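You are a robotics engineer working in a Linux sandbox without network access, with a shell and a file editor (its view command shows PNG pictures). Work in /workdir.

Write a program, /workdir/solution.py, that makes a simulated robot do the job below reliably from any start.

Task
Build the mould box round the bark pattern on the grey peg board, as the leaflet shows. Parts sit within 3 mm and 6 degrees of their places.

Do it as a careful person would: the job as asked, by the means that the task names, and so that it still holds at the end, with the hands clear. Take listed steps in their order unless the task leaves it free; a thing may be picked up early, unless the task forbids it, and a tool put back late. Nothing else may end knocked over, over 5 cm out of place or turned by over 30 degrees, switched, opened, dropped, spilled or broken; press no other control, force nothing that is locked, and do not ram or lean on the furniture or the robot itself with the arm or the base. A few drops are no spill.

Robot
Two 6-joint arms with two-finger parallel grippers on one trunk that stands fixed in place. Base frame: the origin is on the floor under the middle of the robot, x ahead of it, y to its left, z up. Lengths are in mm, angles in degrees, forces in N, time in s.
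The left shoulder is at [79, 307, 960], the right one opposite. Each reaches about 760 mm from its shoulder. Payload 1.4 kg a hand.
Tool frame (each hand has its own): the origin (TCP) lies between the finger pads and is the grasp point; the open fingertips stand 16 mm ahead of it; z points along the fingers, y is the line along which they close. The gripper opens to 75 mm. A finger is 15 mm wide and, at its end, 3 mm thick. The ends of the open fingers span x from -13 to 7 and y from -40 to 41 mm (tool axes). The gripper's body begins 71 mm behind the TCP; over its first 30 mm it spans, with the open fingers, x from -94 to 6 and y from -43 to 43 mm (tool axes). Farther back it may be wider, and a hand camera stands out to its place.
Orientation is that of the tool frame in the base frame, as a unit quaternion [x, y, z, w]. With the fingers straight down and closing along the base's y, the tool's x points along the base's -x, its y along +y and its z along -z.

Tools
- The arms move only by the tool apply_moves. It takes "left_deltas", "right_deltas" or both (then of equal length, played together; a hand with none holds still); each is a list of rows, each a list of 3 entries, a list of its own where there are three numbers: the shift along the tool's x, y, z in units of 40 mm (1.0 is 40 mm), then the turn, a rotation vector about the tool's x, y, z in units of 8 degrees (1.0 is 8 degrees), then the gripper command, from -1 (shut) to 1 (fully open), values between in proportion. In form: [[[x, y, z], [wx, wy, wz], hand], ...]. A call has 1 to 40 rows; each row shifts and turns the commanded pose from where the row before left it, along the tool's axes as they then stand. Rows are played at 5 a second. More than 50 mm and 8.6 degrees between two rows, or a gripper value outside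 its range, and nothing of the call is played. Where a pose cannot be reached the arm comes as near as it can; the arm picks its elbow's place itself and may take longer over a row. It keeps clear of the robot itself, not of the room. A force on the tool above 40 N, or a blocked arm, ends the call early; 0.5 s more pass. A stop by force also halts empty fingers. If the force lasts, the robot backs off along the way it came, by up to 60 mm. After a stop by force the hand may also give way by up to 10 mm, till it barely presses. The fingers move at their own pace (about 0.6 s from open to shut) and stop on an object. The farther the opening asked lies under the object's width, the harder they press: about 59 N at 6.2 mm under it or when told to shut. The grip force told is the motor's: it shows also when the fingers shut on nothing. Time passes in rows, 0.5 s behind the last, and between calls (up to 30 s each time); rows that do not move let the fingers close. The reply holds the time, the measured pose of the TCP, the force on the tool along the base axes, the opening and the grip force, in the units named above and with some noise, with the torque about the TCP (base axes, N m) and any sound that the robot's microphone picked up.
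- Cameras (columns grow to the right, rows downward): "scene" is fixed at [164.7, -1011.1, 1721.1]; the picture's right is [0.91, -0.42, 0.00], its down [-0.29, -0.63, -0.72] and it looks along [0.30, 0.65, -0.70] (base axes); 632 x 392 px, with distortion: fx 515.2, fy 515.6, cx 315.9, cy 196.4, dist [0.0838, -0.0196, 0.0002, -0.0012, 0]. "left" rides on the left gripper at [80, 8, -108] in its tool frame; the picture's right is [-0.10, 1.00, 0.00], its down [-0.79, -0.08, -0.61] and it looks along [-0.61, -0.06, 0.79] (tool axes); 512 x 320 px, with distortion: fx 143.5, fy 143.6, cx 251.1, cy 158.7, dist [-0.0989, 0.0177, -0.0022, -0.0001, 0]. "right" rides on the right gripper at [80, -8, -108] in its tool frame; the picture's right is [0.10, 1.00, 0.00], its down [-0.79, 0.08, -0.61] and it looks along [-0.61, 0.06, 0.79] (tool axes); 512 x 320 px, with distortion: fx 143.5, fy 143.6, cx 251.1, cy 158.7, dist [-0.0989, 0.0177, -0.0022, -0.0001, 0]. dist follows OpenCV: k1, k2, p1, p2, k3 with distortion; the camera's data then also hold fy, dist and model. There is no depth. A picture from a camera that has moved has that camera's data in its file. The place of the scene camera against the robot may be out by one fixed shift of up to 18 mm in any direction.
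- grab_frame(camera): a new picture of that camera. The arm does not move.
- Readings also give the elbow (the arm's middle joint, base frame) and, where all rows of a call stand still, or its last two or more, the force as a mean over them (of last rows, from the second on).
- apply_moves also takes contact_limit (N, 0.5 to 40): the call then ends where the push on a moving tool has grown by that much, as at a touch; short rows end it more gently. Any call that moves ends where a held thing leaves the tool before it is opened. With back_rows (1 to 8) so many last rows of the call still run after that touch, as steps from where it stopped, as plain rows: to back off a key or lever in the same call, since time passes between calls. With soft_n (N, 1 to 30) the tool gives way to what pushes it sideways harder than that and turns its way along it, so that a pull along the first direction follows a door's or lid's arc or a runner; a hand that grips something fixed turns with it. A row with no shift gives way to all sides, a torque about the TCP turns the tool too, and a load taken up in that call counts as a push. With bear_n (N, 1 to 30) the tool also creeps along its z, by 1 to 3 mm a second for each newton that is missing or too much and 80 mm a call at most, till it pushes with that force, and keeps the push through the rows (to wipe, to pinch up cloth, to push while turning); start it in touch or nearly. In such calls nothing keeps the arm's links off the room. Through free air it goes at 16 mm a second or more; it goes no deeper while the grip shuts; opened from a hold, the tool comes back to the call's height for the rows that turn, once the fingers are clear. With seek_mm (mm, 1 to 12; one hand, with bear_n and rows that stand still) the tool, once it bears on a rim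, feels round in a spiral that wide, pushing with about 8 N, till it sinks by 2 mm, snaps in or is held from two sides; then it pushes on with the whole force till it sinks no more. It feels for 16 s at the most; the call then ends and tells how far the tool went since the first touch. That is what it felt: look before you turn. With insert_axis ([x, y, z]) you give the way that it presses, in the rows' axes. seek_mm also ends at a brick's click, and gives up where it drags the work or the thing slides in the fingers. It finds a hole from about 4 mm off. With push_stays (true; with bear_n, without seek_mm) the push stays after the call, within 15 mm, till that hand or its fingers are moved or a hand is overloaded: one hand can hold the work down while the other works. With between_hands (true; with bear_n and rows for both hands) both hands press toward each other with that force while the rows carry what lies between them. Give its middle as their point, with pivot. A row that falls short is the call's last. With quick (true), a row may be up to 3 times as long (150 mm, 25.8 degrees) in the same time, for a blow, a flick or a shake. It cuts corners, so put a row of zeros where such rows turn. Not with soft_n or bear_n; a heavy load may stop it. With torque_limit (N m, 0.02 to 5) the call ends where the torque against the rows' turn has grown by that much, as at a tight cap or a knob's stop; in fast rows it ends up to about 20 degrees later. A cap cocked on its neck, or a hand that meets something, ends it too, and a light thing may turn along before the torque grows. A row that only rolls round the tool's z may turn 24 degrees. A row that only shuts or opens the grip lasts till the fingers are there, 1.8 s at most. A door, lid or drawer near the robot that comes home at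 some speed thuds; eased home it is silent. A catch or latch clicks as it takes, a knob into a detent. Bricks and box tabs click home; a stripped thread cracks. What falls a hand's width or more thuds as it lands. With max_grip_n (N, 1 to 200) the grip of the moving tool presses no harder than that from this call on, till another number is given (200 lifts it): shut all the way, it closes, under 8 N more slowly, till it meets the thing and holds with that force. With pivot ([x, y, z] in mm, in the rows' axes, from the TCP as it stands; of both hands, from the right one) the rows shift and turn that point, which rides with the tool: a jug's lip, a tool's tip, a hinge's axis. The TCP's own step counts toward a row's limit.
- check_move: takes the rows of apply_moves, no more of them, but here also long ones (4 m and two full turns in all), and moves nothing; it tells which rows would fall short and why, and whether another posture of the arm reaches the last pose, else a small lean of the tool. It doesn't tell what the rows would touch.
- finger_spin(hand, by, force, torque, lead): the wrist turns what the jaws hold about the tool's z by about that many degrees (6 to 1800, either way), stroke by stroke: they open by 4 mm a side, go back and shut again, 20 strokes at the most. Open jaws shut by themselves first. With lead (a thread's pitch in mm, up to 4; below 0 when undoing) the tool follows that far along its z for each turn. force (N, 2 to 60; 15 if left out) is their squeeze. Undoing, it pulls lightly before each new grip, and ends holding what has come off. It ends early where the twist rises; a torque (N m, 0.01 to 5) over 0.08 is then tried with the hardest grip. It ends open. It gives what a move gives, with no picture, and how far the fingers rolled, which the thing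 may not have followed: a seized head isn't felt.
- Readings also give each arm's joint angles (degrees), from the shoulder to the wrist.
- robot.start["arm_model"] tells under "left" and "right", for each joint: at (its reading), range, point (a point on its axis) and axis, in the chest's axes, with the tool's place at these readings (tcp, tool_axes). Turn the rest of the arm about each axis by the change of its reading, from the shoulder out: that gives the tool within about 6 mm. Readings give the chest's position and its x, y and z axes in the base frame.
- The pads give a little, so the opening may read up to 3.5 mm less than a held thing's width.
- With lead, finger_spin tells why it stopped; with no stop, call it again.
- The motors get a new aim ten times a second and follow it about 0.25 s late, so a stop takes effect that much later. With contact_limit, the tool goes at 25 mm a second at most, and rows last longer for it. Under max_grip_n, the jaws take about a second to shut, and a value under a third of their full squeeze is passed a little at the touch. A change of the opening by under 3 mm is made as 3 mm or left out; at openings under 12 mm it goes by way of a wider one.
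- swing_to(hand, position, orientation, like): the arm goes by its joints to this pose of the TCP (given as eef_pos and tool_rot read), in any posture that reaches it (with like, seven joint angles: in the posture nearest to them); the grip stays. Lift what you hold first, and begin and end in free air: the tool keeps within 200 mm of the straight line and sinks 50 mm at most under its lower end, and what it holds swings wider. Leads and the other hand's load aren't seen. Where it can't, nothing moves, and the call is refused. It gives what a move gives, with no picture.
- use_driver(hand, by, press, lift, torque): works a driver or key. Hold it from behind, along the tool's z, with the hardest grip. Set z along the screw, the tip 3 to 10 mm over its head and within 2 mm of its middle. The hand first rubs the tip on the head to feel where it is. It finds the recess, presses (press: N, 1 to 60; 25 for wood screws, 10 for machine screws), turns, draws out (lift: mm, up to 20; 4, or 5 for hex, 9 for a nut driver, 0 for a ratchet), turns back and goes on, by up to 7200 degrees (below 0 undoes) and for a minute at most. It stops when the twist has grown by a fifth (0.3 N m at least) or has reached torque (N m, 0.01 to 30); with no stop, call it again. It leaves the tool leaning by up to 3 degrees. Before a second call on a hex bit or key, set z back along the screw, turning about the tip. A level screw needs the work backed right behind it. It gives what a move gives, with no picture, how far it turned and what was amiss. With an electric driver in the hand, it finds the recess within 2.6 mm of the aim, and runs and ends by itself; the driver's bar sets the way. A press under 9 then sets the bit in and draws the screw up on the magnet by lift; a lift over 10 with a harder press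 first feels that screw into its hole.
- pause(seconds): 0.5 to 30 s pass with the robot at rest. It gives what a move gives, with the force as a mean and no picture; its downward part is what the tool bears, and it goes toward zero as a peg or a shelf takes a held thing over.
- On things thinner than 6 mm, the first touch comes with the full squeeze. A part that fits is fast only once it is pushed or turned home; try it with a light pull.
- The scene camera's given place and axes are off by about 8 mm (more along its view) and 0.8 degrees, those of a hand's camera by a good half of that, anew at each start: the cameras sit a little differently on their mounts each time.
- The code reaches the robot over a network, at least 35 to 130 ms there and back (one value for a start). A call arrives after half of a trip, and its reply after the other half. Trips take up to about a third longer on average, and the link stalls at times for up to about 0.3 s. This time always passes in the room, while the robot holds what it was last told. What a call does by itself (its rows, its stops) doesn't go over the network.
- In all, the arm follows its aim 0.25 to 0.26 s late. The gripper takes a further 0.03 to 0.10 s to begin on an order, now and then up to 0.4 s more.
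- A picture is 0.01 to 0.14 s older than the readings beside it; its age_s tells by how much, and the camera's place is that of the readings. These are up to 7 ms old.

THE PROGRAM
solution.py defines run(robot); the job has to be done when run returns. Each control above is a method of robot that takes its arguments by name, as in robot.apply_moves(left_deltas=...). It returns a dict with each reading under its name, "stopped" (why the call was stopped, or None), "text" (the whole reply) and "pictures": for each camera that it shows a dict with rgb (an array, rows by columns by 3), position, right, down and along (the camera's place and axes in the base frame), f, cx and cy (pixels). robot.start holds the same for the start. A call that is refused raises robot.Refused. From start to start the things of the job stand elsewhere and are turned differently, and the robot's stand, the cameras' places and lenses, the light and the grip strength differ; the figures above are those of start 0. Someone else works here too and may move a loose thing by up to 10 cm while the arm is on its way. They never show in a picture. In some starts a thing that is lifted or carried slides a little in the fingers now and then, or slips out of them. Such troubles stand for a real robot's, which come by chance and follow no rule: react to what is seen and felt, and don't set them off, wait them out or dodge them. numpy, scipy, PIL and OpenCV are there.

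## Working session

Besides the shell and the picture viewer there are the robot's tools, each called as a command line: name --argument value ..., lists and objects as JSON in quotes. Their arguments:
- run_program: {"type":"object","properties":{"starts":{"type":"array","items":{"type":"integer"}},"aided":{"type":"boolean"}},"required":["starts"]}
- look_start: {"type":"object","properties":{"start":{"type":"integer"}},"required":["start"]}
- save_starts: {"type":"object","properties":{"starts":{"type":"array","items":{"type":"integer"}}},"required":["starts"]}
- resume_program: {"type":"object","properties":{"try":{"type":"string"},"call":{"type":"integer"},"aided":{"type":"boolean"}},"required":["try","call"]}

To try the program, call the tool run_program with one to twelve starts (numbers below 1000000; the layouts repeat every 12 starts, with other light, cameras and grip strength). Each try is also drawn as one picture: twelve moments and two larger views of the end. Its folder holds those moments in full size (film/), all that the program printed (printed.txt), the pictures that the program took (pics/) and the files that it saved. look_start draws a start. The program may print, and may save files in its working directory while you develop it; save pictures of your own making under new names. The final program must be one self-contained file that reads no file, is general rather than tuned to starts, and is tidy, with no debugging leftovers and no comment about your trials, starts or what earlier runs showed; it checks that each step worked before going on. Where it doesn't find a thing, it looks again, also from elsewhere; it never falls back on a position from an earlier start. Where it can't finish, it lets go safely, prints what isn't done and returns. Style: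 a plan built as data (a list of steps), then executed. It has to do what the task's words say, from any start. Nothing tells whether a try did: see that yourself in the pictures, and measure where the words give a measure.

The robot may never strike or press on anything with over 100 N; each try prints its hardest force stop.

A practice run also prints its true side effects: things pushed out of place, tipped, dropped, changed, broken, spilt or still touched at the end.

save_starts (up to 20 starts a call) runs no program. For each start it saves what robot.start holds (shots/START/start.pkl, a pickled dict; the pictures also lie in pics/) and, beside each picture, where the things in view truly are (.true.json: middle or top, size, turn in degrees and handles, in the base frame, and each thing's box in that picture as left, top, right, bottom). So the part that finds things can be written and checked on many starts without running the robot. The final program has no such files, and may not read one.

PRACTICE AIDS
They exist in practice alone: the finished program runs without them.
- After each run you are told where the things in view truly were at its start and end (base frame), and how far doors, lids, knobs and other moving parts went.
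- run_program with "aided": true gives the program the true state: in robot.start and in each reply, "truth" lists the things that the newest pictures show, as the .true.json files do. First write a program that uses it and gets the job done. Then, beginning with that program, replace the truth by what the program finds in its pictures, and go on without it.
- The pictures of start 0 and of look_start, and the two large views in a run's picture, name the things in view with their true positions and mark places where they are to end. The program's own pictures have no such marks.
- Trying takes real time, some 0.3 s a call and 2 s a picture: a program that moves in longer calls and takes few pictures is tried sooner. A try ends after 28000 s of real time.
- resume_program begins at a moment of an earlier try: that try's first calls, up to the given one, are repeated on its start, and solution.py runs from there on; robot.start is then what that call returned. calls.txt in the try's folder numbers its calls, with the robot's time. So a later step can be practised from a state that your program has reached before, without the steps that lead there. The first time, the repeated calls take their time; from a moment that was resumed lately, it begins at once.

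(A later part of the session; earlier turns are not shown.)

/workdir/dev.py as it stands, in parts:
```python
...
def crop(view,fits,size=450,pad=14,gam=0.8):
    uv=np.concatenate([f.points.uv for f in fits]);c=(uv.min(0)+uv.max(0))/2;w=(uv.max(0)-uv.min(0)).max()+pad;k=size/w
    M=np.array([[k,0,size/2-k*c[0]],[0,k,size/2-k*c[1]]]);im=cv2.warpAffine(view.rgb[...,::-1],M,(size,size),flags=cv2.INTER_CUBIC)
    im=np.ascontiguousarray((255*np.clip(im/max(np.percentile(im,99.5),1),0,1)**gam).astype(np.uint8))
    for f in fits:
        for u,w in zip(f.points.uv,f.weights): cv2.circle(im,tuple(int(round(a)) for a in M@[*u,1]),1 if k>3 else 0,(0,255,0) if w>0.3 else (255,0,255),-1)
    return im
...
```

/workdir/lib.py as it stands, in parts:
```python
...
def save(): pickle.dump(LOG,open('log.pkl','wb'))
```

View /workdir/runs/039_start175/film.png

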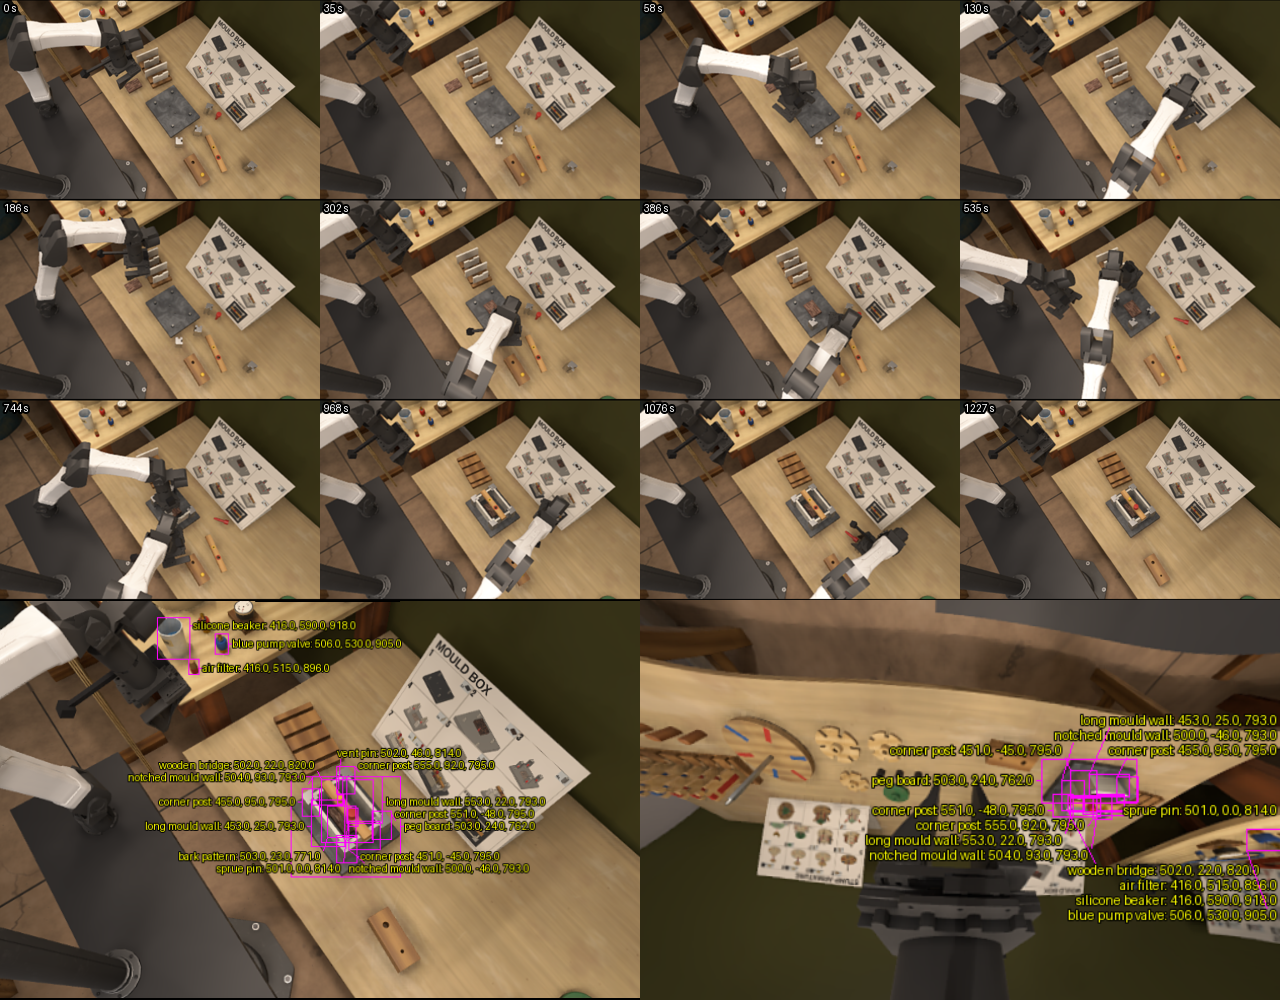

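View /workdir/runs/039_start179/film.png

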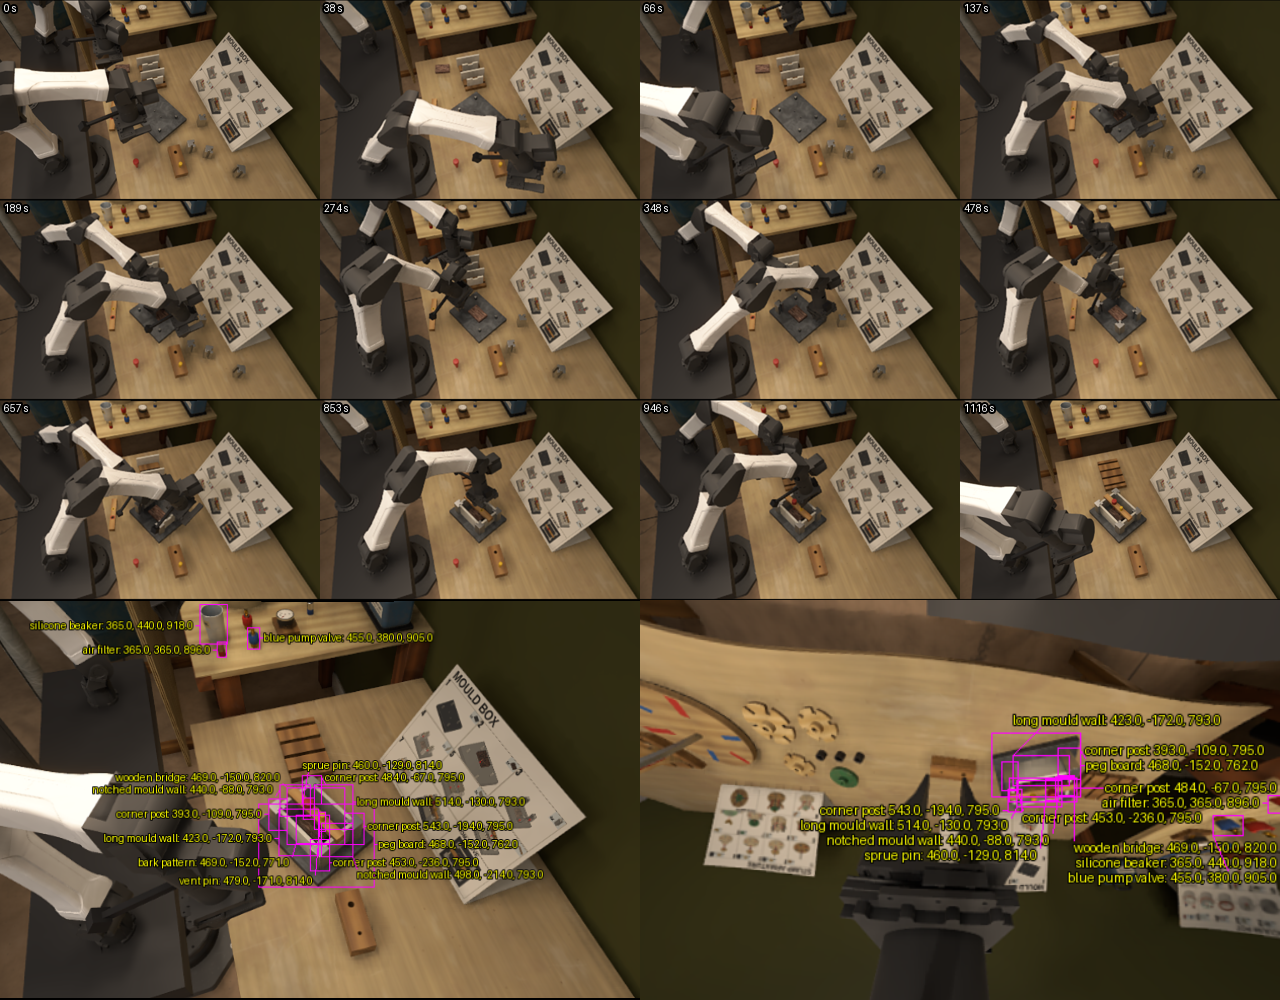

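```bash
cd /workdir && for d in runs/039_*; do echo "$d: $(cmp -s $d/solution.py solution.py && echo same-file) | $(tr '\n' ' ' < $d/printed.txt)"; done
```

```text
runs/039_start168: same-file | The mould box is built. 
runs/039_start169: same-file | The mould box is built. 
runs/039_start170: same-file | The mould box is built. 
runs/039_start171: same-file | The mould box is built. 
runs/039_start172: same-file | The mould box is built. 
runs/039_start173: same-file | Setback: the long wall has slid in the fingers. The mould box is built. 
runs/039_start174: same-file | The mould box is built. 
runs/039_start175: same-file | Setback: the sprue pin is not where it was. The mould box is built. 
runs/039_start176: same-file | The mould box is built. 
runs/039_start177: same-file | Setback: the notched wall has slid in the fingers. The mould box is built. 
runs/039_start178: same-file | Setback: the pattern does not lie as it seemed to. The mould box is built. 
runs/039_start179: same-file | The mould box is built. 
```

```bash
cd /workdir && export OMP_NUM_THREADS=1 OPENBLAS_NUM_THREADS=1; ls -d runs/*/pics.pkl | sed 's/_start.*//' | sort | uniq -c | tail -14; timeout 500 python3 acc.py 030 031 032 033 034 038 2>&1 | tail -30
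```

```text
     11 runs/024
      1 runs/025
     12 runs/026
     12 runs/027
     12 runs/028
     12 runs/029
     12 runs/031
     12 runs/032
      3 runs/033
     12 runs/034
      1 runs/035
      1 runs/036
      1 runs/037
     10 runs/038
11 norms | bridge world | bridge local | sprue rel | vent rel
 [ 1.1   1.32  1.43  0.22  0.02  0.17  0.05 -0.08 -0.05 -0.01  0.15] 
 [0.35 0.57 0.47 0.85 0.74 0.88 0.72 0.51 0.41 0.38 0.52] 
 [1.72 2.16 2.14 1.4  1.4  1.5  1.15 1.26 0.77 0.74 1.08]
```

```bash
cd /workdir && grep -n -i "bridge" solution.py
```

```text
322:def bridge_shape():
340:          "long wall": plain_shape(122, 9, 62), "notched wall": notched_wall_shape(), "bridge": bridge_shape(),
377:    "bridge": Looks(1, (1.02, -0.25, 0.09), (0.15, 0.07, 0.04), 360, SIDES[:2] + SIDES[4:]),
1296:    press: how far below its seat the arm aims; little where a push would shift the loose bridge.
1345:    "bridge": Part([((x, 0, z), Y, 24, 10, abs(x) / 30 + z / 5 - 2) for x in (-50, -25, 0, 25, 50)
2024:    "bridge": ("board", [pose([0, 0, BOARD_TOP + NOTCH_BOTTOM - LUG])]),
2025:    "sprue pin": ("bridge", [pose([SPRUE_HOLE, 0, 21 - PIN_NECK])]),
2026:    "vent pin": ("bridge", [pose([VENT_HOLE, 0, 21 - PIN_NECK])]),
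2452:    Step("lay the bridge in the notches", Builder.mount, ("bridge",)),
```

```bash
cd /workdir && sed -n 280,345p solution.py; sed -n 1285,1362p solution.py
```

```text
    lines = [np.linspace(a, b, int(np.ceil((b - a) / step)) + 1) for a, b in zip(*limits)]
    P = np.stack(np.meshgrid(*lines), -1).reshape(-1, 3)
    return P[(np.isclose(P, limits[0]) | np.isclose(P, limits[1])).any(1)]


def distance(points, T, boxes):
    """How far each point lies outside the boxes of a shape at T."""
    local = apply(inv(T), points)[:, None]
    outside = np.maximum(boxes[:, 0] - local, local - boxes[:, 1])
    return (norm(np.maximum(outside, 0)) + np.minimum(outside.max(-1), 0)).min(1)


BOARD_TOP, NOTCH_BOTTOM, LUG, PIN_NECK = 22.0, 54.0, 6.0, 51.0
PEGS = [(-70, -50), (70, -50), (70, 50), (-70, 50)]
SPRUE_HOLE, VENT_HOLE = -22.0, 24.0


def board_shape():
    edges, boxes = prism(rect(210, 169.6), 3.6, BOARD_TOP, (1, 1, 0.5)), [box(210, 170, 3.6, BOARD_TOP)]
    for x, y in PEGS:
        edges += prism(rect(9.5, 9.5, x, y), BOARD_TOP, 43.6, (0.4, 0.6, 0.3))
        boxes.append(box(10, 10, BOARD_TOP, 44, x, y))
    return Shape(edges, boxes, box(210, 170, 0, BOARD_TOP))


def post_shape():
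    """The grooves open toward +x and +y."""
    outline = [(-12.6, -15), (15, -15), (15, -5), (8, -5), (8, 5), (15, 5), (15, 15), (5, 15), (5, 8), (-5, 8),
               (-5, 15), (-15, 15), (-15, -12.6)]
    boxes = [[[-14.5, -14.5, 0], [8, 8, 66]], [[-12, -15, 0], [15, -5, 66]], [[-15, -12, 0], [-5, 15, 66]],
             [[5, 5, 0], [15, 15, 66]]]
    socket = drawn(rect(11, 11), 0, 2.0, pose(turn=rx(180)))
    return Shape(prism(outline, 0, 66, (1, 0.6, 0.4), smooth=(0, 1, 6, 11, 12)) + socket, boxes)


def notched_wall_shape():
    n, z = 12.6, NOTCH_BOTTOM
    outline = [(-41, 0), (41, 0), (41, 62), (n, 62), (n, z), (-n, z), (-n, 62), (-41, 62)]
    boxes = [box(82, 9, 0, z), [[-41, -4.5, z - 1], [-n, 4.5, 62]], [[n, -4.5, z - 1], [41, 4.5, 62]]]
    return Shape(prism(outline, -4.5, 4.5, frame=pose(turn=rx(90))), boxes)


def bridge_shape():
    edges = prism(rect(164, 24), LUG, 20, (1, 1, 0.6)) + drawn(circle(20.8, SPRUE_HOLE), 20)
    edges += drawn(circle(12.3, SPRUE_HOLE), 20, 1.5) + drawn(circle(6.4, VENT_HOLE), 20, 1.5)
    return Shape(edges, [box(164, 24, LUG, 20), box(6, 20, 0, LUG, -79), box(6, 20, 0, LUG, 79)])


def pin_shape(head, shaft):
    edges = prism(circle(head), PIN_NECK, 68, smooth=range(16))
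    edges += spindle([(0.55 * shaft, 0.3), (0.84 * shaft, 6), (shaft, 13), (shaft, PIN_NECK)])
    boxes = [box(head * 0.7, head * 0.7, PIN_NECK, 68), box(shaft * 0.7, shaft * 0.7, 0, PIN_NECK + 1)]
    return Shape(edges, boxes, box(head * 0.85, head * 0.85, 0, 68), (head - 0.55 * shaft) / 2 / PIN_NECK / DEG)


def plain_shape(length, width, height):
    return Shape(prism(rect(length, width), 0, height, (1, 1, 0.6)), [box(length, width, 0, height)])


SHAPES = {"board": board_shape(), "pattern": plain_shape(76, 52, 13.4), "post": post_shape(),
          "long wall": plain_shape(122, 9, 62), "notched wall": notched_wall_shape(), "bridge": bridge_shape(),
          "sprue pin": pin_shape(21.3, 11.2), "vent pin": pin_shape(13.5, 5.5),
          "pin block": plain_shape(120, 50, 36), "rack": plain_shape(194, 110, 19.5)}

SIDES = rx(0), rx(90), ry(90), ry(-90), rx(-90), rx(180)


X, Y, Z = np.eye(3)


class Part:
    """How a kind of part is taken and seated.

    sites: (point, closing direction, width, how far the TCP stays back from the point, cost).
    turn: the least turn about z that leaves it fit for its seat; grasps of one family differ only by such turns.
    depth: how far it sinks into its seat.  play: how closely the seat holds it.
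    sides: how it can be set down.  flip: the pose that is as good upside down, if there is one.
    press: how far below its seat the arm aims; little where a push would shift the loose bridge.
    """

    def __init__(self, sites, turn, depth, play, sides=SIDES, flip=None, press=9):
        self.depth, self.play, self.sides, self.press = depth, play, sides, press
        self.same = np.array([pose(turn=rz(angle)) @ T for T in [EYE, flip][:1 + (flip is not None)]
                              for angle in range(0, 360, turn)])
        grasps, families = [], {}
        for (point, closing, width, back, cost), side, angle in product(sites, (1, -1), range(0, 360, 5)):
            y = side * closing
            z = twist(np.r_[0, 0, 0, y * angle])[:3, :3] @ np.cross(y, X if y[2] else Z)
            grasp = pose(point - back * z, np.c_[np.cross(y, z), y, z])
            family = min(map(tuple, np.rint(self.same @ grasp * 96.7).reshape(-1, 16).tolist()))
            grasps.append((grasp, width, cost, families.setdefault(family, len(grasps))))
        self.grasps, self.widths, self.costs, self.families = map(np.array, zip(*grasps))

    def kin(self, moves):
        """The moves, each with every grasp of its family."""
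        return [replace(move, grasp=grasp) for move in moves for grasp in self.grasps[self.families == move.family]]


def pin_part(head):
    sites = [((0, 0, z), rz(a)[:, 1], head, back, cost) for a in range(0, 180, 15)
             for z, back, cost in ((60, 3, 0), (61, 8, 0.4), (64, 8, 1.2), (60, 12, 1.6), (60, 15, 9), (60, 17, 12))]
    return Part(sites, 15, PIN_NECK, [1.2, 1.2, 1, 2, 2, 30], sides=SIDES[2:4], press=2)


def post_part():
    """By two faces; if need be across its corners, or from end to end when it lies."""
    sites = [((0, 0, z), rz(angle)[:, 0], width, back, (abs(z - 36) + back) / 14 + 14 * (width > 30))
             for angle, width in ((0, 30), (90, 30), (45, 41), (135, 42.5))
             for z, back in ((36, 0), (50, 0), (57, 0), (57, 6), (56, 11), (46, 6), (33, 6), (20, 6))]
    sites += [((0, 0, 33), Z, 66, back, 14 + back / 10) for back in (6, 13)]
    return Part(sites, 360, 22, [0.35, 0.35, 0.15, 0.25, 0.25, 1.3])


def wall_part(faces, edges, flip=None):
    sites = [((x, 0, z), Y, 9, 0, abs(x) / 30 + abs(z - 34) / 12) for x, z in faces]
    sites += [((x, 0, 31), Z, 62, back, 3 + back / 10 + abs(x) / 30) for x in edges for back in (13.5, 16)]
    return Part(sites, 180, 66, [0.7, 0.4, 0.15, 0.5, 0.15, 0.5], flip=flip)


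PARTS = {
    "pattern": Part([((x, 0, z), Y, 52, 16, abs(x) / 4 + z / 5 - 1) for x in (-26, 0, 26) for z in (4.5, 6, 8)],
                    180, 8, [0.6, 0.6, 0.2, 0.3, 0.3, 1]),
    "post": post_part(),
    "notched wall": wall_part([(0, 34), (0, 45), (0, 50), (-12, 51), (12, 51), *product((-22, 22), (36, 53))],
                              (-27, 27)),
    "long wall": wall_part(product((-30, 0, 30), (8, 15, 31, 47, 54)), (-25, 0, 25), pose([0, 0, 62], rx(180))),
    "bridge": Part([((x, 0, z), Y, 24, 10, abs(x) / 30 + z / 5 - 2) for x in (-50, -25, 0, 25, 50)
                    for z in (11, 13)], 180, 8, [1.2, 0.7, 0.3, 0.4, 0.2, 0.5], press=3),
    "sprue pin": pin_part(21.5),
    "vent pin": pin_part(13.5),
}
PEG_HANDLES = Part([((x, y, 37), axis, 10, back, back / 8) for x, y in PEGS for axis in (X, Y) for back in (6, 9)],
                   360, 0, None)
ROOM_TO_TAKE, ROOM_TO_LEAVE, FOOT_RADIUS = 22, 14, 100
DETOUR, SETBACK = 5, 8
# The bench beside the table and the things on it: how far beyond the table's edge, and how much higher.
BENCH = np.array([[24, 140], [85, 220]])


def fingertip_holds(rest, size):
    """Where the fingertips can draw along a part that rests so: on its top, or behind one of its edges."""
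    spans = np.where(size[:2] < size[:2].max(), 0.45, 0.32) * size[:2]
    on_top = [((0, 0, size[2] + 5.5), way, 1 / (abs(way[:2]) / spans).max(), 17, 0)
              for way in (rz(angle)[:, 0] for angle in range(0, 180, 15))]
```

```bash
cd /workdir && sed -n 2010,2489p solution.py
```

```text
            if in_the_open and all(map(is_clear, np.linspace(arm.joints_for(T), arm.joints, 7))):
                self.watcher, arm.grip = arm, 1.0
                arm.swing(T, room)
                return


# -------------------------------------------------------------------------- building

# For each kind of part: what it sits on, and its poses there.
SEATS = {
    "pattern": ("board", [pose([0, 0, BOARD_TOP])]),
    "post": ("board", [pose([*peg, BOARD_TOP], rz(90 * k)) for k, peg in enumerate(PEGS)]),
    "notched wall": ("board", [pose([x, 0, BOARD_TOP], rz(90)) for x in (-70, 70)]),
    "long wall": ("board", [pose([0, y, BOARD_TOP]) for y in (-50, 50)]),
    "bridge": ("board", [pose([0, 0, BOARD_TOP + NOTCH_BOTTOM - LUG])]),
    "sprue pin": ("bridge", [pose([SPRUE_HOLE, 0, 21 - PIN_NECK])]),
    "vent pin": ("bridge", [pose([VENT_HOLE, 0, 21 - PIN_NECK])]),
}
# Where the hands look over the table from: x, y, z, yaw and pitch.
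SURVEY = {
    "right": [(320, -130, 950, 10, 0), (390, -40, 950, 75, 15), (500, -130, 940, -15, 22), (580, -290, 940, 10, 28),
              (380, -280, 950, 50, 0), (320, -480, 950, -10, 0), (500, -490, 940, -35, 22), (410, -230, 940, -70, 15)],
    "left": [(330, 110, 950, -10, 0), (390, 30, 950, -85, 15), (520, 80, 940, -10, 28), (540, 230, 950, -10, 24),
             (350, 250, 960, -30, 0), (410, 160, 950, 50, 15)],
}
SURVEY_SHIFTS = (0, 0, 0), (65, -15, -40), (-35, 40, -25)
AIMS = [(0, 0)] * 3 + [(1, 0), (-1, 0), (0, 1), (0, -1), (1.5, 1.5), (-1.5, -1.5), (1.5, -1.5), (-1.5, 1.5)]
SLIDE_PRESS = 14
SQUEEZE = np.diag(np.square([0, 0.3, 0, 0.4, 0, 0.4]))


class Stuck(Exception):
    """There is no way to go on."""


def differs(A, B, shift, turn):
    change = untwist(inv(A) @ B)
    return norm(change[:3]) > shift or norm(change[3:]) > turn


class Builder:
    """The plan's actions.  Each returns True if it has nothing left to do, and else makes one move."""

    def __init__(self, robot):
        self.world = World()
        for kind, looks in LOOKS.items():
            for _ in range(looks.count):
                self.world.add(kind)
        self.arms = [Arm(robot, self.world, hand) for hand in SIDE]
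        self.eyes = Eyes(robot, self.world, self.arms)
        self.finder, self.traffic, self.board = Finder(self.eyes), Traffic(self.eyes), self.world.things[0]
        self.calibrated, self.missed_at = [], {}
        self.doubted, self.given_up, self.sought_twice = set(), set(), set()
        self.held, self.taken_from = None, None
        self.ready, self.jammed, self.inspected = False, False, False
        self.home, self.berth, self.drags = EYE, EYE, 0

    def planner(self):
        return Planner(self.eyes)

    def seated(self):
        return sum(thing.seat is not None for thing in self.world.things)

    def get_ready(self):
        """Brings both hands to their rests, from where every later move begins."""
        if not self.ready:
            for arm in self.arms:
                arm.swing(PARK[arm.hand])
            self.ready = True
        return True

    # ---- looking

    def tour(self, stops, *focus):
        """Takes a picture at each stop; gives the views, and what each of them shows."""
        views, seen = [], []
        for arm, goal in stops:
            self.traffic.travel(arm, goal)
            seen.append(self.eyes.look([arm], *focus))
            views.append(self.eyes.views[-1])
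        return views, seen

    def stops_round(self, thing):
        point = apply(self.world.pose(thing), thing.shape.middle)
        arm = self.held.arm if self.held else min(self.arms, key=lambda arm: norm(point - shoulder(arm.hand)))
        yaws = heading(point - shoulder(arm.hand)) + np.array([-65, 0, 65])
        places = [np.clip(point - 80 * rz(yaw)[:, 0], [250, -520, 890], [590, 250, 890]) for yaw in yaws]
        return [(arm, pose(place, downward(yaw, 8))) for place, yaw in zip(places, yaws)]

    def stops_over_table(self, shift):
        return [(arm, pose(np.add(stop[:3], shift), downward(*stop[3:])))
                for arm in self.arms for stop in SURVEY[arm.hand]]

    def missing(self):
        return [thing for thing in self.world.things if thing.lost and thing not in self.given_up]

    def find(self):
        """Looks for what is missing: round where it was, then all over the table, then from other places."""
        if not self.missing():
            return True
        views = []
        rounds = [[stop for thing in self.missing() if thing.known for stop in self.stops_round(thing)]]
        rounds += [self.stops_over_table(shift) for shift in SURVEY_SHIFTS]
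        for stops in filter(len, rounds):
            views += self.tour(stops, self.board)[0]
            self.board.lost |= self.board.misses > 0
            for arm in self.arms:
                own = [view for view in views if view.arm is arm]
                if arm not in self.calibrated and self.finder.calibrate(own, self.board):
                    self.calibrated.append(arm)
                    self.finder.refine([view for view in views if view.arm in self.calibrated], self.board)
            for kind in LOOKS if len(self.calibrated) == len(self.arms) else ():
                hints = [self.world.pose(thing) for thing in self.missing() if thing.kind == kind and thing.known]
                seats = self.open_seats(kind) if hints and kind in SEATS else []
                self.finder.find(views, kind, hints + seats, last_look=stops is rounds[-1])
            self.given_up = {thing for thing in self.given_up if thing.lost}
            if not self.missing():
                return False
        self.given_up.update(self.missing())

    def expect(self, *things):
        """Looks with the working and the watching hand; fails unless the things are about where they should be."""
        seen = self.eyes.look(self.traffic.on_duty, self.board, *things)
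        for thing in things:
            if thing.lost or seen.get(thing) is False:
                thing.lost, self.missed_at[thing] = not thing.held, self.world.pose(thing)[:3, 3]
                raise Failure(f"the {thing.kind} is not where it was")

    def inspect(self):
        """Looks at the box from three sides; a part that does not show in its seat has to be found again."""
        if self.inspected:
            return True
        parts = [thing for thing in self.world.of_kind(*SEATS) if thing.kind != "pattern"]  # the box hides the pattern
        looks = self.tour(self.stops_round(self.board), self.board, *parts)[1]
        self.inspected = True
        for thing in parts:
            verdicts = [seen.get(thing) for seen in looks]
            unseen = verdicts.count(False) > 1 and True not in verdicts
            if unseen or not self.sits(thing, self.world.pose(thing.parent) @ thing.seat):
                thing.seat, thing.lost = None, True

    # ---- taking and leaving

    def approach(self, move, spare):
        """Brings the fingers to their place at a thing, looking twice on the way.

        A thing that was missed and then found in the same place just shows badly from here.
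        """
        arm, thing, world = move.arm, move.thing, self.world
        planned = world.pose(thing) @ move.grasp
        confirmed = thing in self.missed_at and norm(self.missed_at.pop(thing) - world.pose(thing)[:3, 3]) < 4

        def look():
            if confirmed:
                self.eyes.look([arm], self.board, thing)
            else:
                self.expect(thing)

        def tool(height):
            goal = world.pose(thing) @ move.grasp
            if differs(planned, goal, 15, 10) and "pin" not in thing.kind or differs(planned, goal, 15, 45):
                raise Failure(f"the {thing.kind} does not lie as it seemed to")
            return raised(goal, height)

        self.traffic.clear_for(arm)
        self.traffic.rise(arm)
        arm.grip = grip_for(move.width + spare)
        self.traffic.travel(arm, planned)
        look()
        arm.line(arm.eased(tool(38)))
        look()
        arm.line(tool(2), step=10)
        arm.settle(tool(0), within=0.9, upward=0.7)

    def grasp(self, move):
        arm, thing = move.arm, move.thing
        self.approach(move, ROOM_TO_TAKE)
        arm.open_to(0)
        if not move.width - 4.5 < arm.opening < move.width + 2:
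            arm.open_to(move.width + ROOM_TO_TAKE)
            thing.lost = True
            arm.setbacks.append(arm.tool)
            raise Failure(f"the fingers did not close on the {thing.kind}")

    def pick(self, move):
        """Takes a thing up; the pads centre it and line it up, the rest stays as it stood."""
        arm, thing = move.arm, move.thing
        self.grasp(move)
        off = untwist(self.world.relative(thing, arm)[0] @ move.grasp) * [1, 0, 1, 0, 1, 0]
        local, self.taken_from = twist(off) @ inv(move.grasp), self.world.pose(thing)
        self.world.put(thing, arm.tool @ local, seen_from(local, in_hand(1.0, 0.9) + SQUEEZE), arm)
        arm.load, self.held, self.jammed = thing, move, False
        arm.line(raised(arm.tool, 30), step=6)
        self.expect(thing)

    def release(self, T, parent=None):
        """Lets go of the held thing, which comes to rest at T."""
        arm, thing = self.held.arm, self.held.thing
        arm.relax()
        arm.open_to(arm.opening + ROOM_TO_LEAVE)
        arm.load, self.held, self.inspected = None, None, False
        self.world.put(thing, T, [1, 1, 2, 1, 1, 1.5], parent)
        arm.line(arm.eased(raised(arm.tool, 40)), step=8)
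        self.expect(thing)

    def insert(self, base, seat):
        """Lowers the held part into a seat of the base; where it meets the rim, it looks and aims anew.

        A part that binds well inside is let go, so that it rights itself; a pull would take the board along.
        """
        arm, thing, world = self.held.arm, self.held.thing, self.world
        mouth, planned = PARTS[thing.kind].depth, inv(thing.local)
        heights = [mouth - sunk for sunk in (11, 26) if sunk < mouth] + [-PARTS[thing.kind].press]

        def tool(height, aside=(0, 0)):
            return world.pose(base) @ shifted(seat, [*aside, height]) @ inv(thing.local)

        def check():
            self.expect(self.board, base, thing)
            if differs(planned, inv(thing.local), 4, 4 if "pin" not in thing.kind else 8):
                raise Failure(f"the {thing.kind} has slid in the fingers")

        def in_seat():
            return (inv(seat) @ world.relative(thing, base)[0])[:3, 3]

        def sinks_to(height, aside):
            arm.line(tool(height, aside), step=4, learn=False)
            return in_seat()[2] < max(height + 6, 3.5 if mouth < 30 else 8)

        def binds():
            seen = self.eyes.look(self.traffic.on_duty, thing, self.board)[thing]
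            return seen and norm(in_seat()[:2]) < 4 and in_seat()[2] < min(mouth - 8, 0.6 * mouth)

        self.traffic.travel(arm, tool(mouth + 10))
        self.traffic.watch([tool(mouth + 7), tool(0)])
        check()
        for aside in AIMS:
            arm.line(tool(mouth + 7, aside), step=8)
            check()
            arm.line(tool(mouth + 4, aside), step=8)
            arm.settle(tool(mouth + 4, aside), thing.local[:3, 3])
            went_in = all(sinks_to(height, aside) for height in heights)
            world.loosen(self.board, on_table(0.4, 0.2))
            world.loosen(thing, self.eyes.slack(thing, 0.5))
            if went_in or binds():
                return self.release(world.pose(base) @ seat, base)
            arm.relax()
        self.jammed = True
        arm.setbacks.append(arm.tool)
        raise Failure(f"the {thing.kind} does not go in")

    def set_down(self, target):
        """Lowers the held thing till the table bears it; from higher up if it is not seen where it should hang."""
        arm, thing = self.held.arm, self.held.thing
        planned = inv(thing.local)
        self.traffic.travel(arm, target @ planned)
        self.traffic.watch([raised(target @ planned, 40), target @ planned])
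        self.eyes.look(self.traffic.on_duty, thing)
        if differs(planned, inv(thing.local), 4, 8):
            raise Failure(f"the {thing.kind} has slid in the fingers")
        goal, clear = target @ inv(thing.local), 45 if thing.misses else 5
        arm.line(raised(goal, clear + 1), step=10)
        arm.settle(raised(goal, clear), thing.local[:3, 3], within=1.0)
        for height in range(clear - 11, -30, -10):
            arm.line(raised(goal, height), step=3, learn=False)
            if arm.tool[2, 3] > goal[2, 3] + height + 3.5:
                break
        self.release(shifted(target, (self.world.pose(thing) - target)[:3, 3] * [1, 1, 0]))

    def recover(self):
        """After a failure: finds out whether the held thing is still in the fingers."""
        for arm in self.arms:
            if arm.adrift:
                arm.anchor()
                if watcher := self.traffic.watcher:
                    watcher.setbacks.append(watcher.tool)
        if self.held:
            arm, thing = self.held.arm, self.held.thing
            arm.send([], rest=3)
            if arm.opening < self.held.width - 4.5:
                self.world.put(thing, self.world.pose(thing), np.ones(6))
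                arm.load, self.held, thing.lost = None, None, True
                self.traffic.rise(arm)
                arm.open_to(FULL_OPENING)

    # ---- bringing the board within reach

    def draw_near(self):
        """Draws the board to a berth near its home if the hands cannot reach its seats; first clears the way."""
        now = self.world.pose(self.board)
        if differs(self.home, now, 65, 40):
            self.home = now
        if not self.held and not self.drags and differs(self.berth, now, 12, 6):
            wanted = [(kind, self.open_seats(kind)) for kind, (base, _) in SEATS.items() if base == "board"]
            self.berth, self.drags = self.planner().berth(self.board, self.home, wanted), 7
        if self.drags > 1 and differs(self.berth, now, 11, 5):
            self.drags -= 1
            planner = self.planner()
            points, barring = planner.swept(self.board, self.berth)
            barring = [thing for thing in barring if thing in planner.loose_parts()]
            if self.held:
                return self.carry_out(planner.onward(self.held, [], False))
            if barring:
                return self.carry_out(planner.clear_away(barring, points))
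            if (move := planner.handle(self.board, self.berth)) is not NO_MOVE:
                return self.drag(move)
        if self.drags:
            self.berth, self.drags = now, 0
        return True

    def drag(self, move):
        """Draws the board over the table by a peg, a short way at a time, for as long as it follows readily."""
        arm, board, world = move.arm, self.board, self.world
        self.grasp(move)
        gaps = []
        try:
            while abs(arm.lag).max() < 9:
                now, before = world.pose(board), arm.tool
                gaps.append(norm(untwist(inv(now) @ move.target) * [1, 1, 0, 0, 0, 1.5]))
                if gaps[-1] < 4 or len(gaps) > 3 and gaps[-3] - gaps[-1] < 3:
                    break
                arm.line(between(now, move.target, min(1, 14 / gaps[-1])) @ move.grasp, step=4, learn=False)
                T = arm.tool @ inv(before) @ now
                world.put(board, pose([*T[:2, 3], world.table], rz(heading(T[:3, 0]))), on_table(2.5, 2))
                self.expect(board)
        except Failure:
            board.lost = True
            raise
        finally:
            arm.relax()
            arm.open_to(move.width + ROOM_TO_TAKE)
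            world.loosen(board, on_table(1.5, 1))
        self.traffic.rise(arm)
        self.expect(board)

    def slide(self, move):
        """Draws a flat part along with the fingertips; it trails them, so it is then sought anew."""
        arm, thing = move.arm, move.thing
        self.approach(move, 0)
        now = self.world.pose(thing)
        path = [raised(now @ move.grasp, -depth) for depth in np.linspace(0, SLIDE_PRESS, 5)]
        path += [raised(between(now, move.target, part) @ move.grasp, -SLIDE_PRESS) for part in np.linspace(0, 1, 30)]
        path += [raised(path[-1], height) for height in (0, 8, 16, 30, SLIDE_PRESS + 30)]
        self.world.put(thing, between(now, move.target, 0.8), on_table(5, 5))
        thing.lost = True
        arm.follow(arm.joints_for(np.array(path)), learn=False)
        self.traffic.rise(arm)
        arm.open_to(FULL_OPENING)

    # ---- mounting

    def open_seats(self, kind):
        base, seats = SEATS[kind]
        taken = [thing.seat[:3, 3] for thing in self.world.of_kind(kind) if thing.seat is not None]
        return [self.world.pose(self.world.of_kind(base)[0]) @ seat for seat in seats
                if not any(norm(seat[:2, 3] - other[:2]) < 5 for other in taken)]

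    def sits(self, thing, seat):
        middle, T = pose(thing.shape.middle), self.world.pose(thing)
        off = untwist(inv(seat @ middle) @ T @ middle)
        return norm(off[:3]) < 3.5 and norm(off[3:5]) < 5 and abs(off[5]) < 4 + PARTS[thing.kind].play[5]

    def mount(self, kind):
        """Brings the parts of a kind into their seats, in any order."""
        world, part = self.world, PARTS[kind]
        base = world.of_kind(SEATS[kind][0])[0]
        loose = [thing for thing in world.of_kind(kind) if thing.seat is None and thing.stands]
        for thing, seat in product(loose, self.open_seats(kind)):
            T = min(seat @ part.same, key=lambda T: norm(untwist(inv(T) @ world.pose(thing))[3:]))
            if self.sits(thing, T):
                world.put(thing, world.pose(thing), [1, 1, 1.5, 0.7, 0.7, 1.2], base)
                world.fasten(thing, inv(world.pose(base)) @ T, part.play)
        loose, seats = [thing for thing in loose if thing.seat is None], self.open_seats(kind)
        if not seats:
            return True
        if not base.stands or not loose and not self.held:
            trouble = f"a {kind if base.stands else base.kind} cannot be found"
            if self.given_up <= self.sought_twice:
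                raise Stuck(trouble)
            self.sought_twice, self.given_up = self.sought_twice | self.given_up, set()
            raise Failure(trouble)
        planner = self.planner()
        if self.held:
            sure = not self.jammed and self.held.thing.misses < 3 and self.held.thing.kind == kind
            return self.carry_out(planner.onward(self.held, self.open_seats(self.held.thing.kind), sure), base)
        above_board = self.board.shape.bulk[None] + [[0, 0, 0], [0, 0, 99]]
        strays = [thing for thing in loose
                  if distance(world.pose(thing)[None, :3, 3], world.pose(self.board), above_board) < 0]
        move = planner.next_move(strays or loose, seats)
        if move is NO_MOVE and (slide := cheapest([planner.slide(thing) for thing in loose])) is not NO_MOVE:
            return self.slide(slide)
        if move is NO_MOVE:
            move = planner.make_way(strays or loose, seats)
        if move is NO_MOVE and not self.doubted.issuperset(loose):
            self.doubted.update(loose)
            for thing, other in product(loose, planner.loose_parts() + loose):
                other.lost |= norm((world.pose(thing) - world.pose(other))[:3, 3]) < 110
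            raise Failure(f"no hand can take the {kind} as it seems to lie")
        self.carry_out(move, base)

    def carry_out(self, move, base=None):
        if move is NO_MOVE:
            raise Stuck("no hand has a way to go on")
        seat = inv(self.world.pose(base)) @ move.target
        if not self.held:
            self.pick(move)
        if move.seats:
            self.insert(base, seat)
        else:
            self.set_down(move.target)

    def finish(self):
        """Sets down what is still held, if need be where it was taken, and takes the hands away."""
        for _ in range(3):
            try:
                self.recover()
                if self.held:
                    move = self.planner().onward(self.held, [], False)
                    self.set_down(self.taken_from if move is NO_MOVE else move.target)
                return self.traffic.clear_for(None)
            except Failure as failure:
                print(f"Setback: {failure}.")


# -------------------------------------------------------------------------- the plan


@dataclass
class Step:
    name: str
    action: object
    arguments: tuple = ()


PLAN = [
    Step("raise the hands over the table", Builder.get_ready),
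    Step("find the board and the parts", Builder.find),
    Step("have the board within reach", Builder.draw_near),
    Step("set the bark pattern on its pins", Builder.mount, ("pattern",)),
    Step("set the four posts on their pegs", Builder.mount, ("post",)),
    Step("slide the notched walls into the grooves", Builder.mount, ("notched wall",)),
    Step("slide the long walls into the grooves", Builder.mount, ("long wall",)),
    Step("lay the bridge in the notches", Builder.mount, ("bridge",)),
    Step("put the sprue pin in the red hole", Builder.mount, ("sprue pin",)),
    Step("put the vent pin in the yellow hole", Builder.mount, ("vent pin",)),
    Step("check the box from three sides", Builder.inspect),
]
PATIENCE = 30


def execute(plan, builder):
    """Always works on the first step that is not done, so a step that comes undone is taken up again.

    Gives the steps that are left when there is no way on, or when the box has not grown for too long.
    """
    left, failed, spent = plan, False, Counter()
    while spent[builder.seated()] < PATIENCE:
        spent[builder.seated()] += 2 if failed else 1
        try:
            if failed:
                builder.recover()
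            left, failed = plan, False
            while left[0].action(builder, *left[0].arguments):
                left = left[1:]
                if not left:
                    return left
        except (Failure, np.linalg.LinAlgError) as failure:
            print(f"Setback: {failure}.")
            failed = True
        except Stuck as reason:
            print(f"Stopping: {reason}.")
            break
    return left


def run(robot):
    builder = Builder(robot)
    left = execute(PLAN, builder)
    builder.finish()
    print("Not done: " + "; ".join(step.name for step in left) + "." if left else "The mould box is built.")
```

```bash
cd /workdir && mkdir -p endviews && python3 - <<'E'
from PIL import Image, ImageDraw
S=[168,169,170,171,172,173,174,176,177,178]
for k in range(0,10,2):
    out=Image.new('RGB',(1280,1600//1*1),0)
    ims=[]
    for s in S[k:k+2]:
        im=Image.open(f'runs/039_start{s}/film.png').convert('RGB')
        w,h=im.size
        c=im.crop((0,600,640,h)).resize((1280,(h-600)*2),Image.LANCZOS)
        ImageDraw.Draw(c).text((5,5),str(s),fill=(255,255,255))
        ims.append(c)
    out=Image.new('RGB',(1280,sum(i.size[1] for i in ims)))
    y=0
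    for i in ims: out.paste(i,(0,y)); y+=i.size[1]
    out.save(f'endviews/e{k//2}.png')
E
```

```text
(no output)
```

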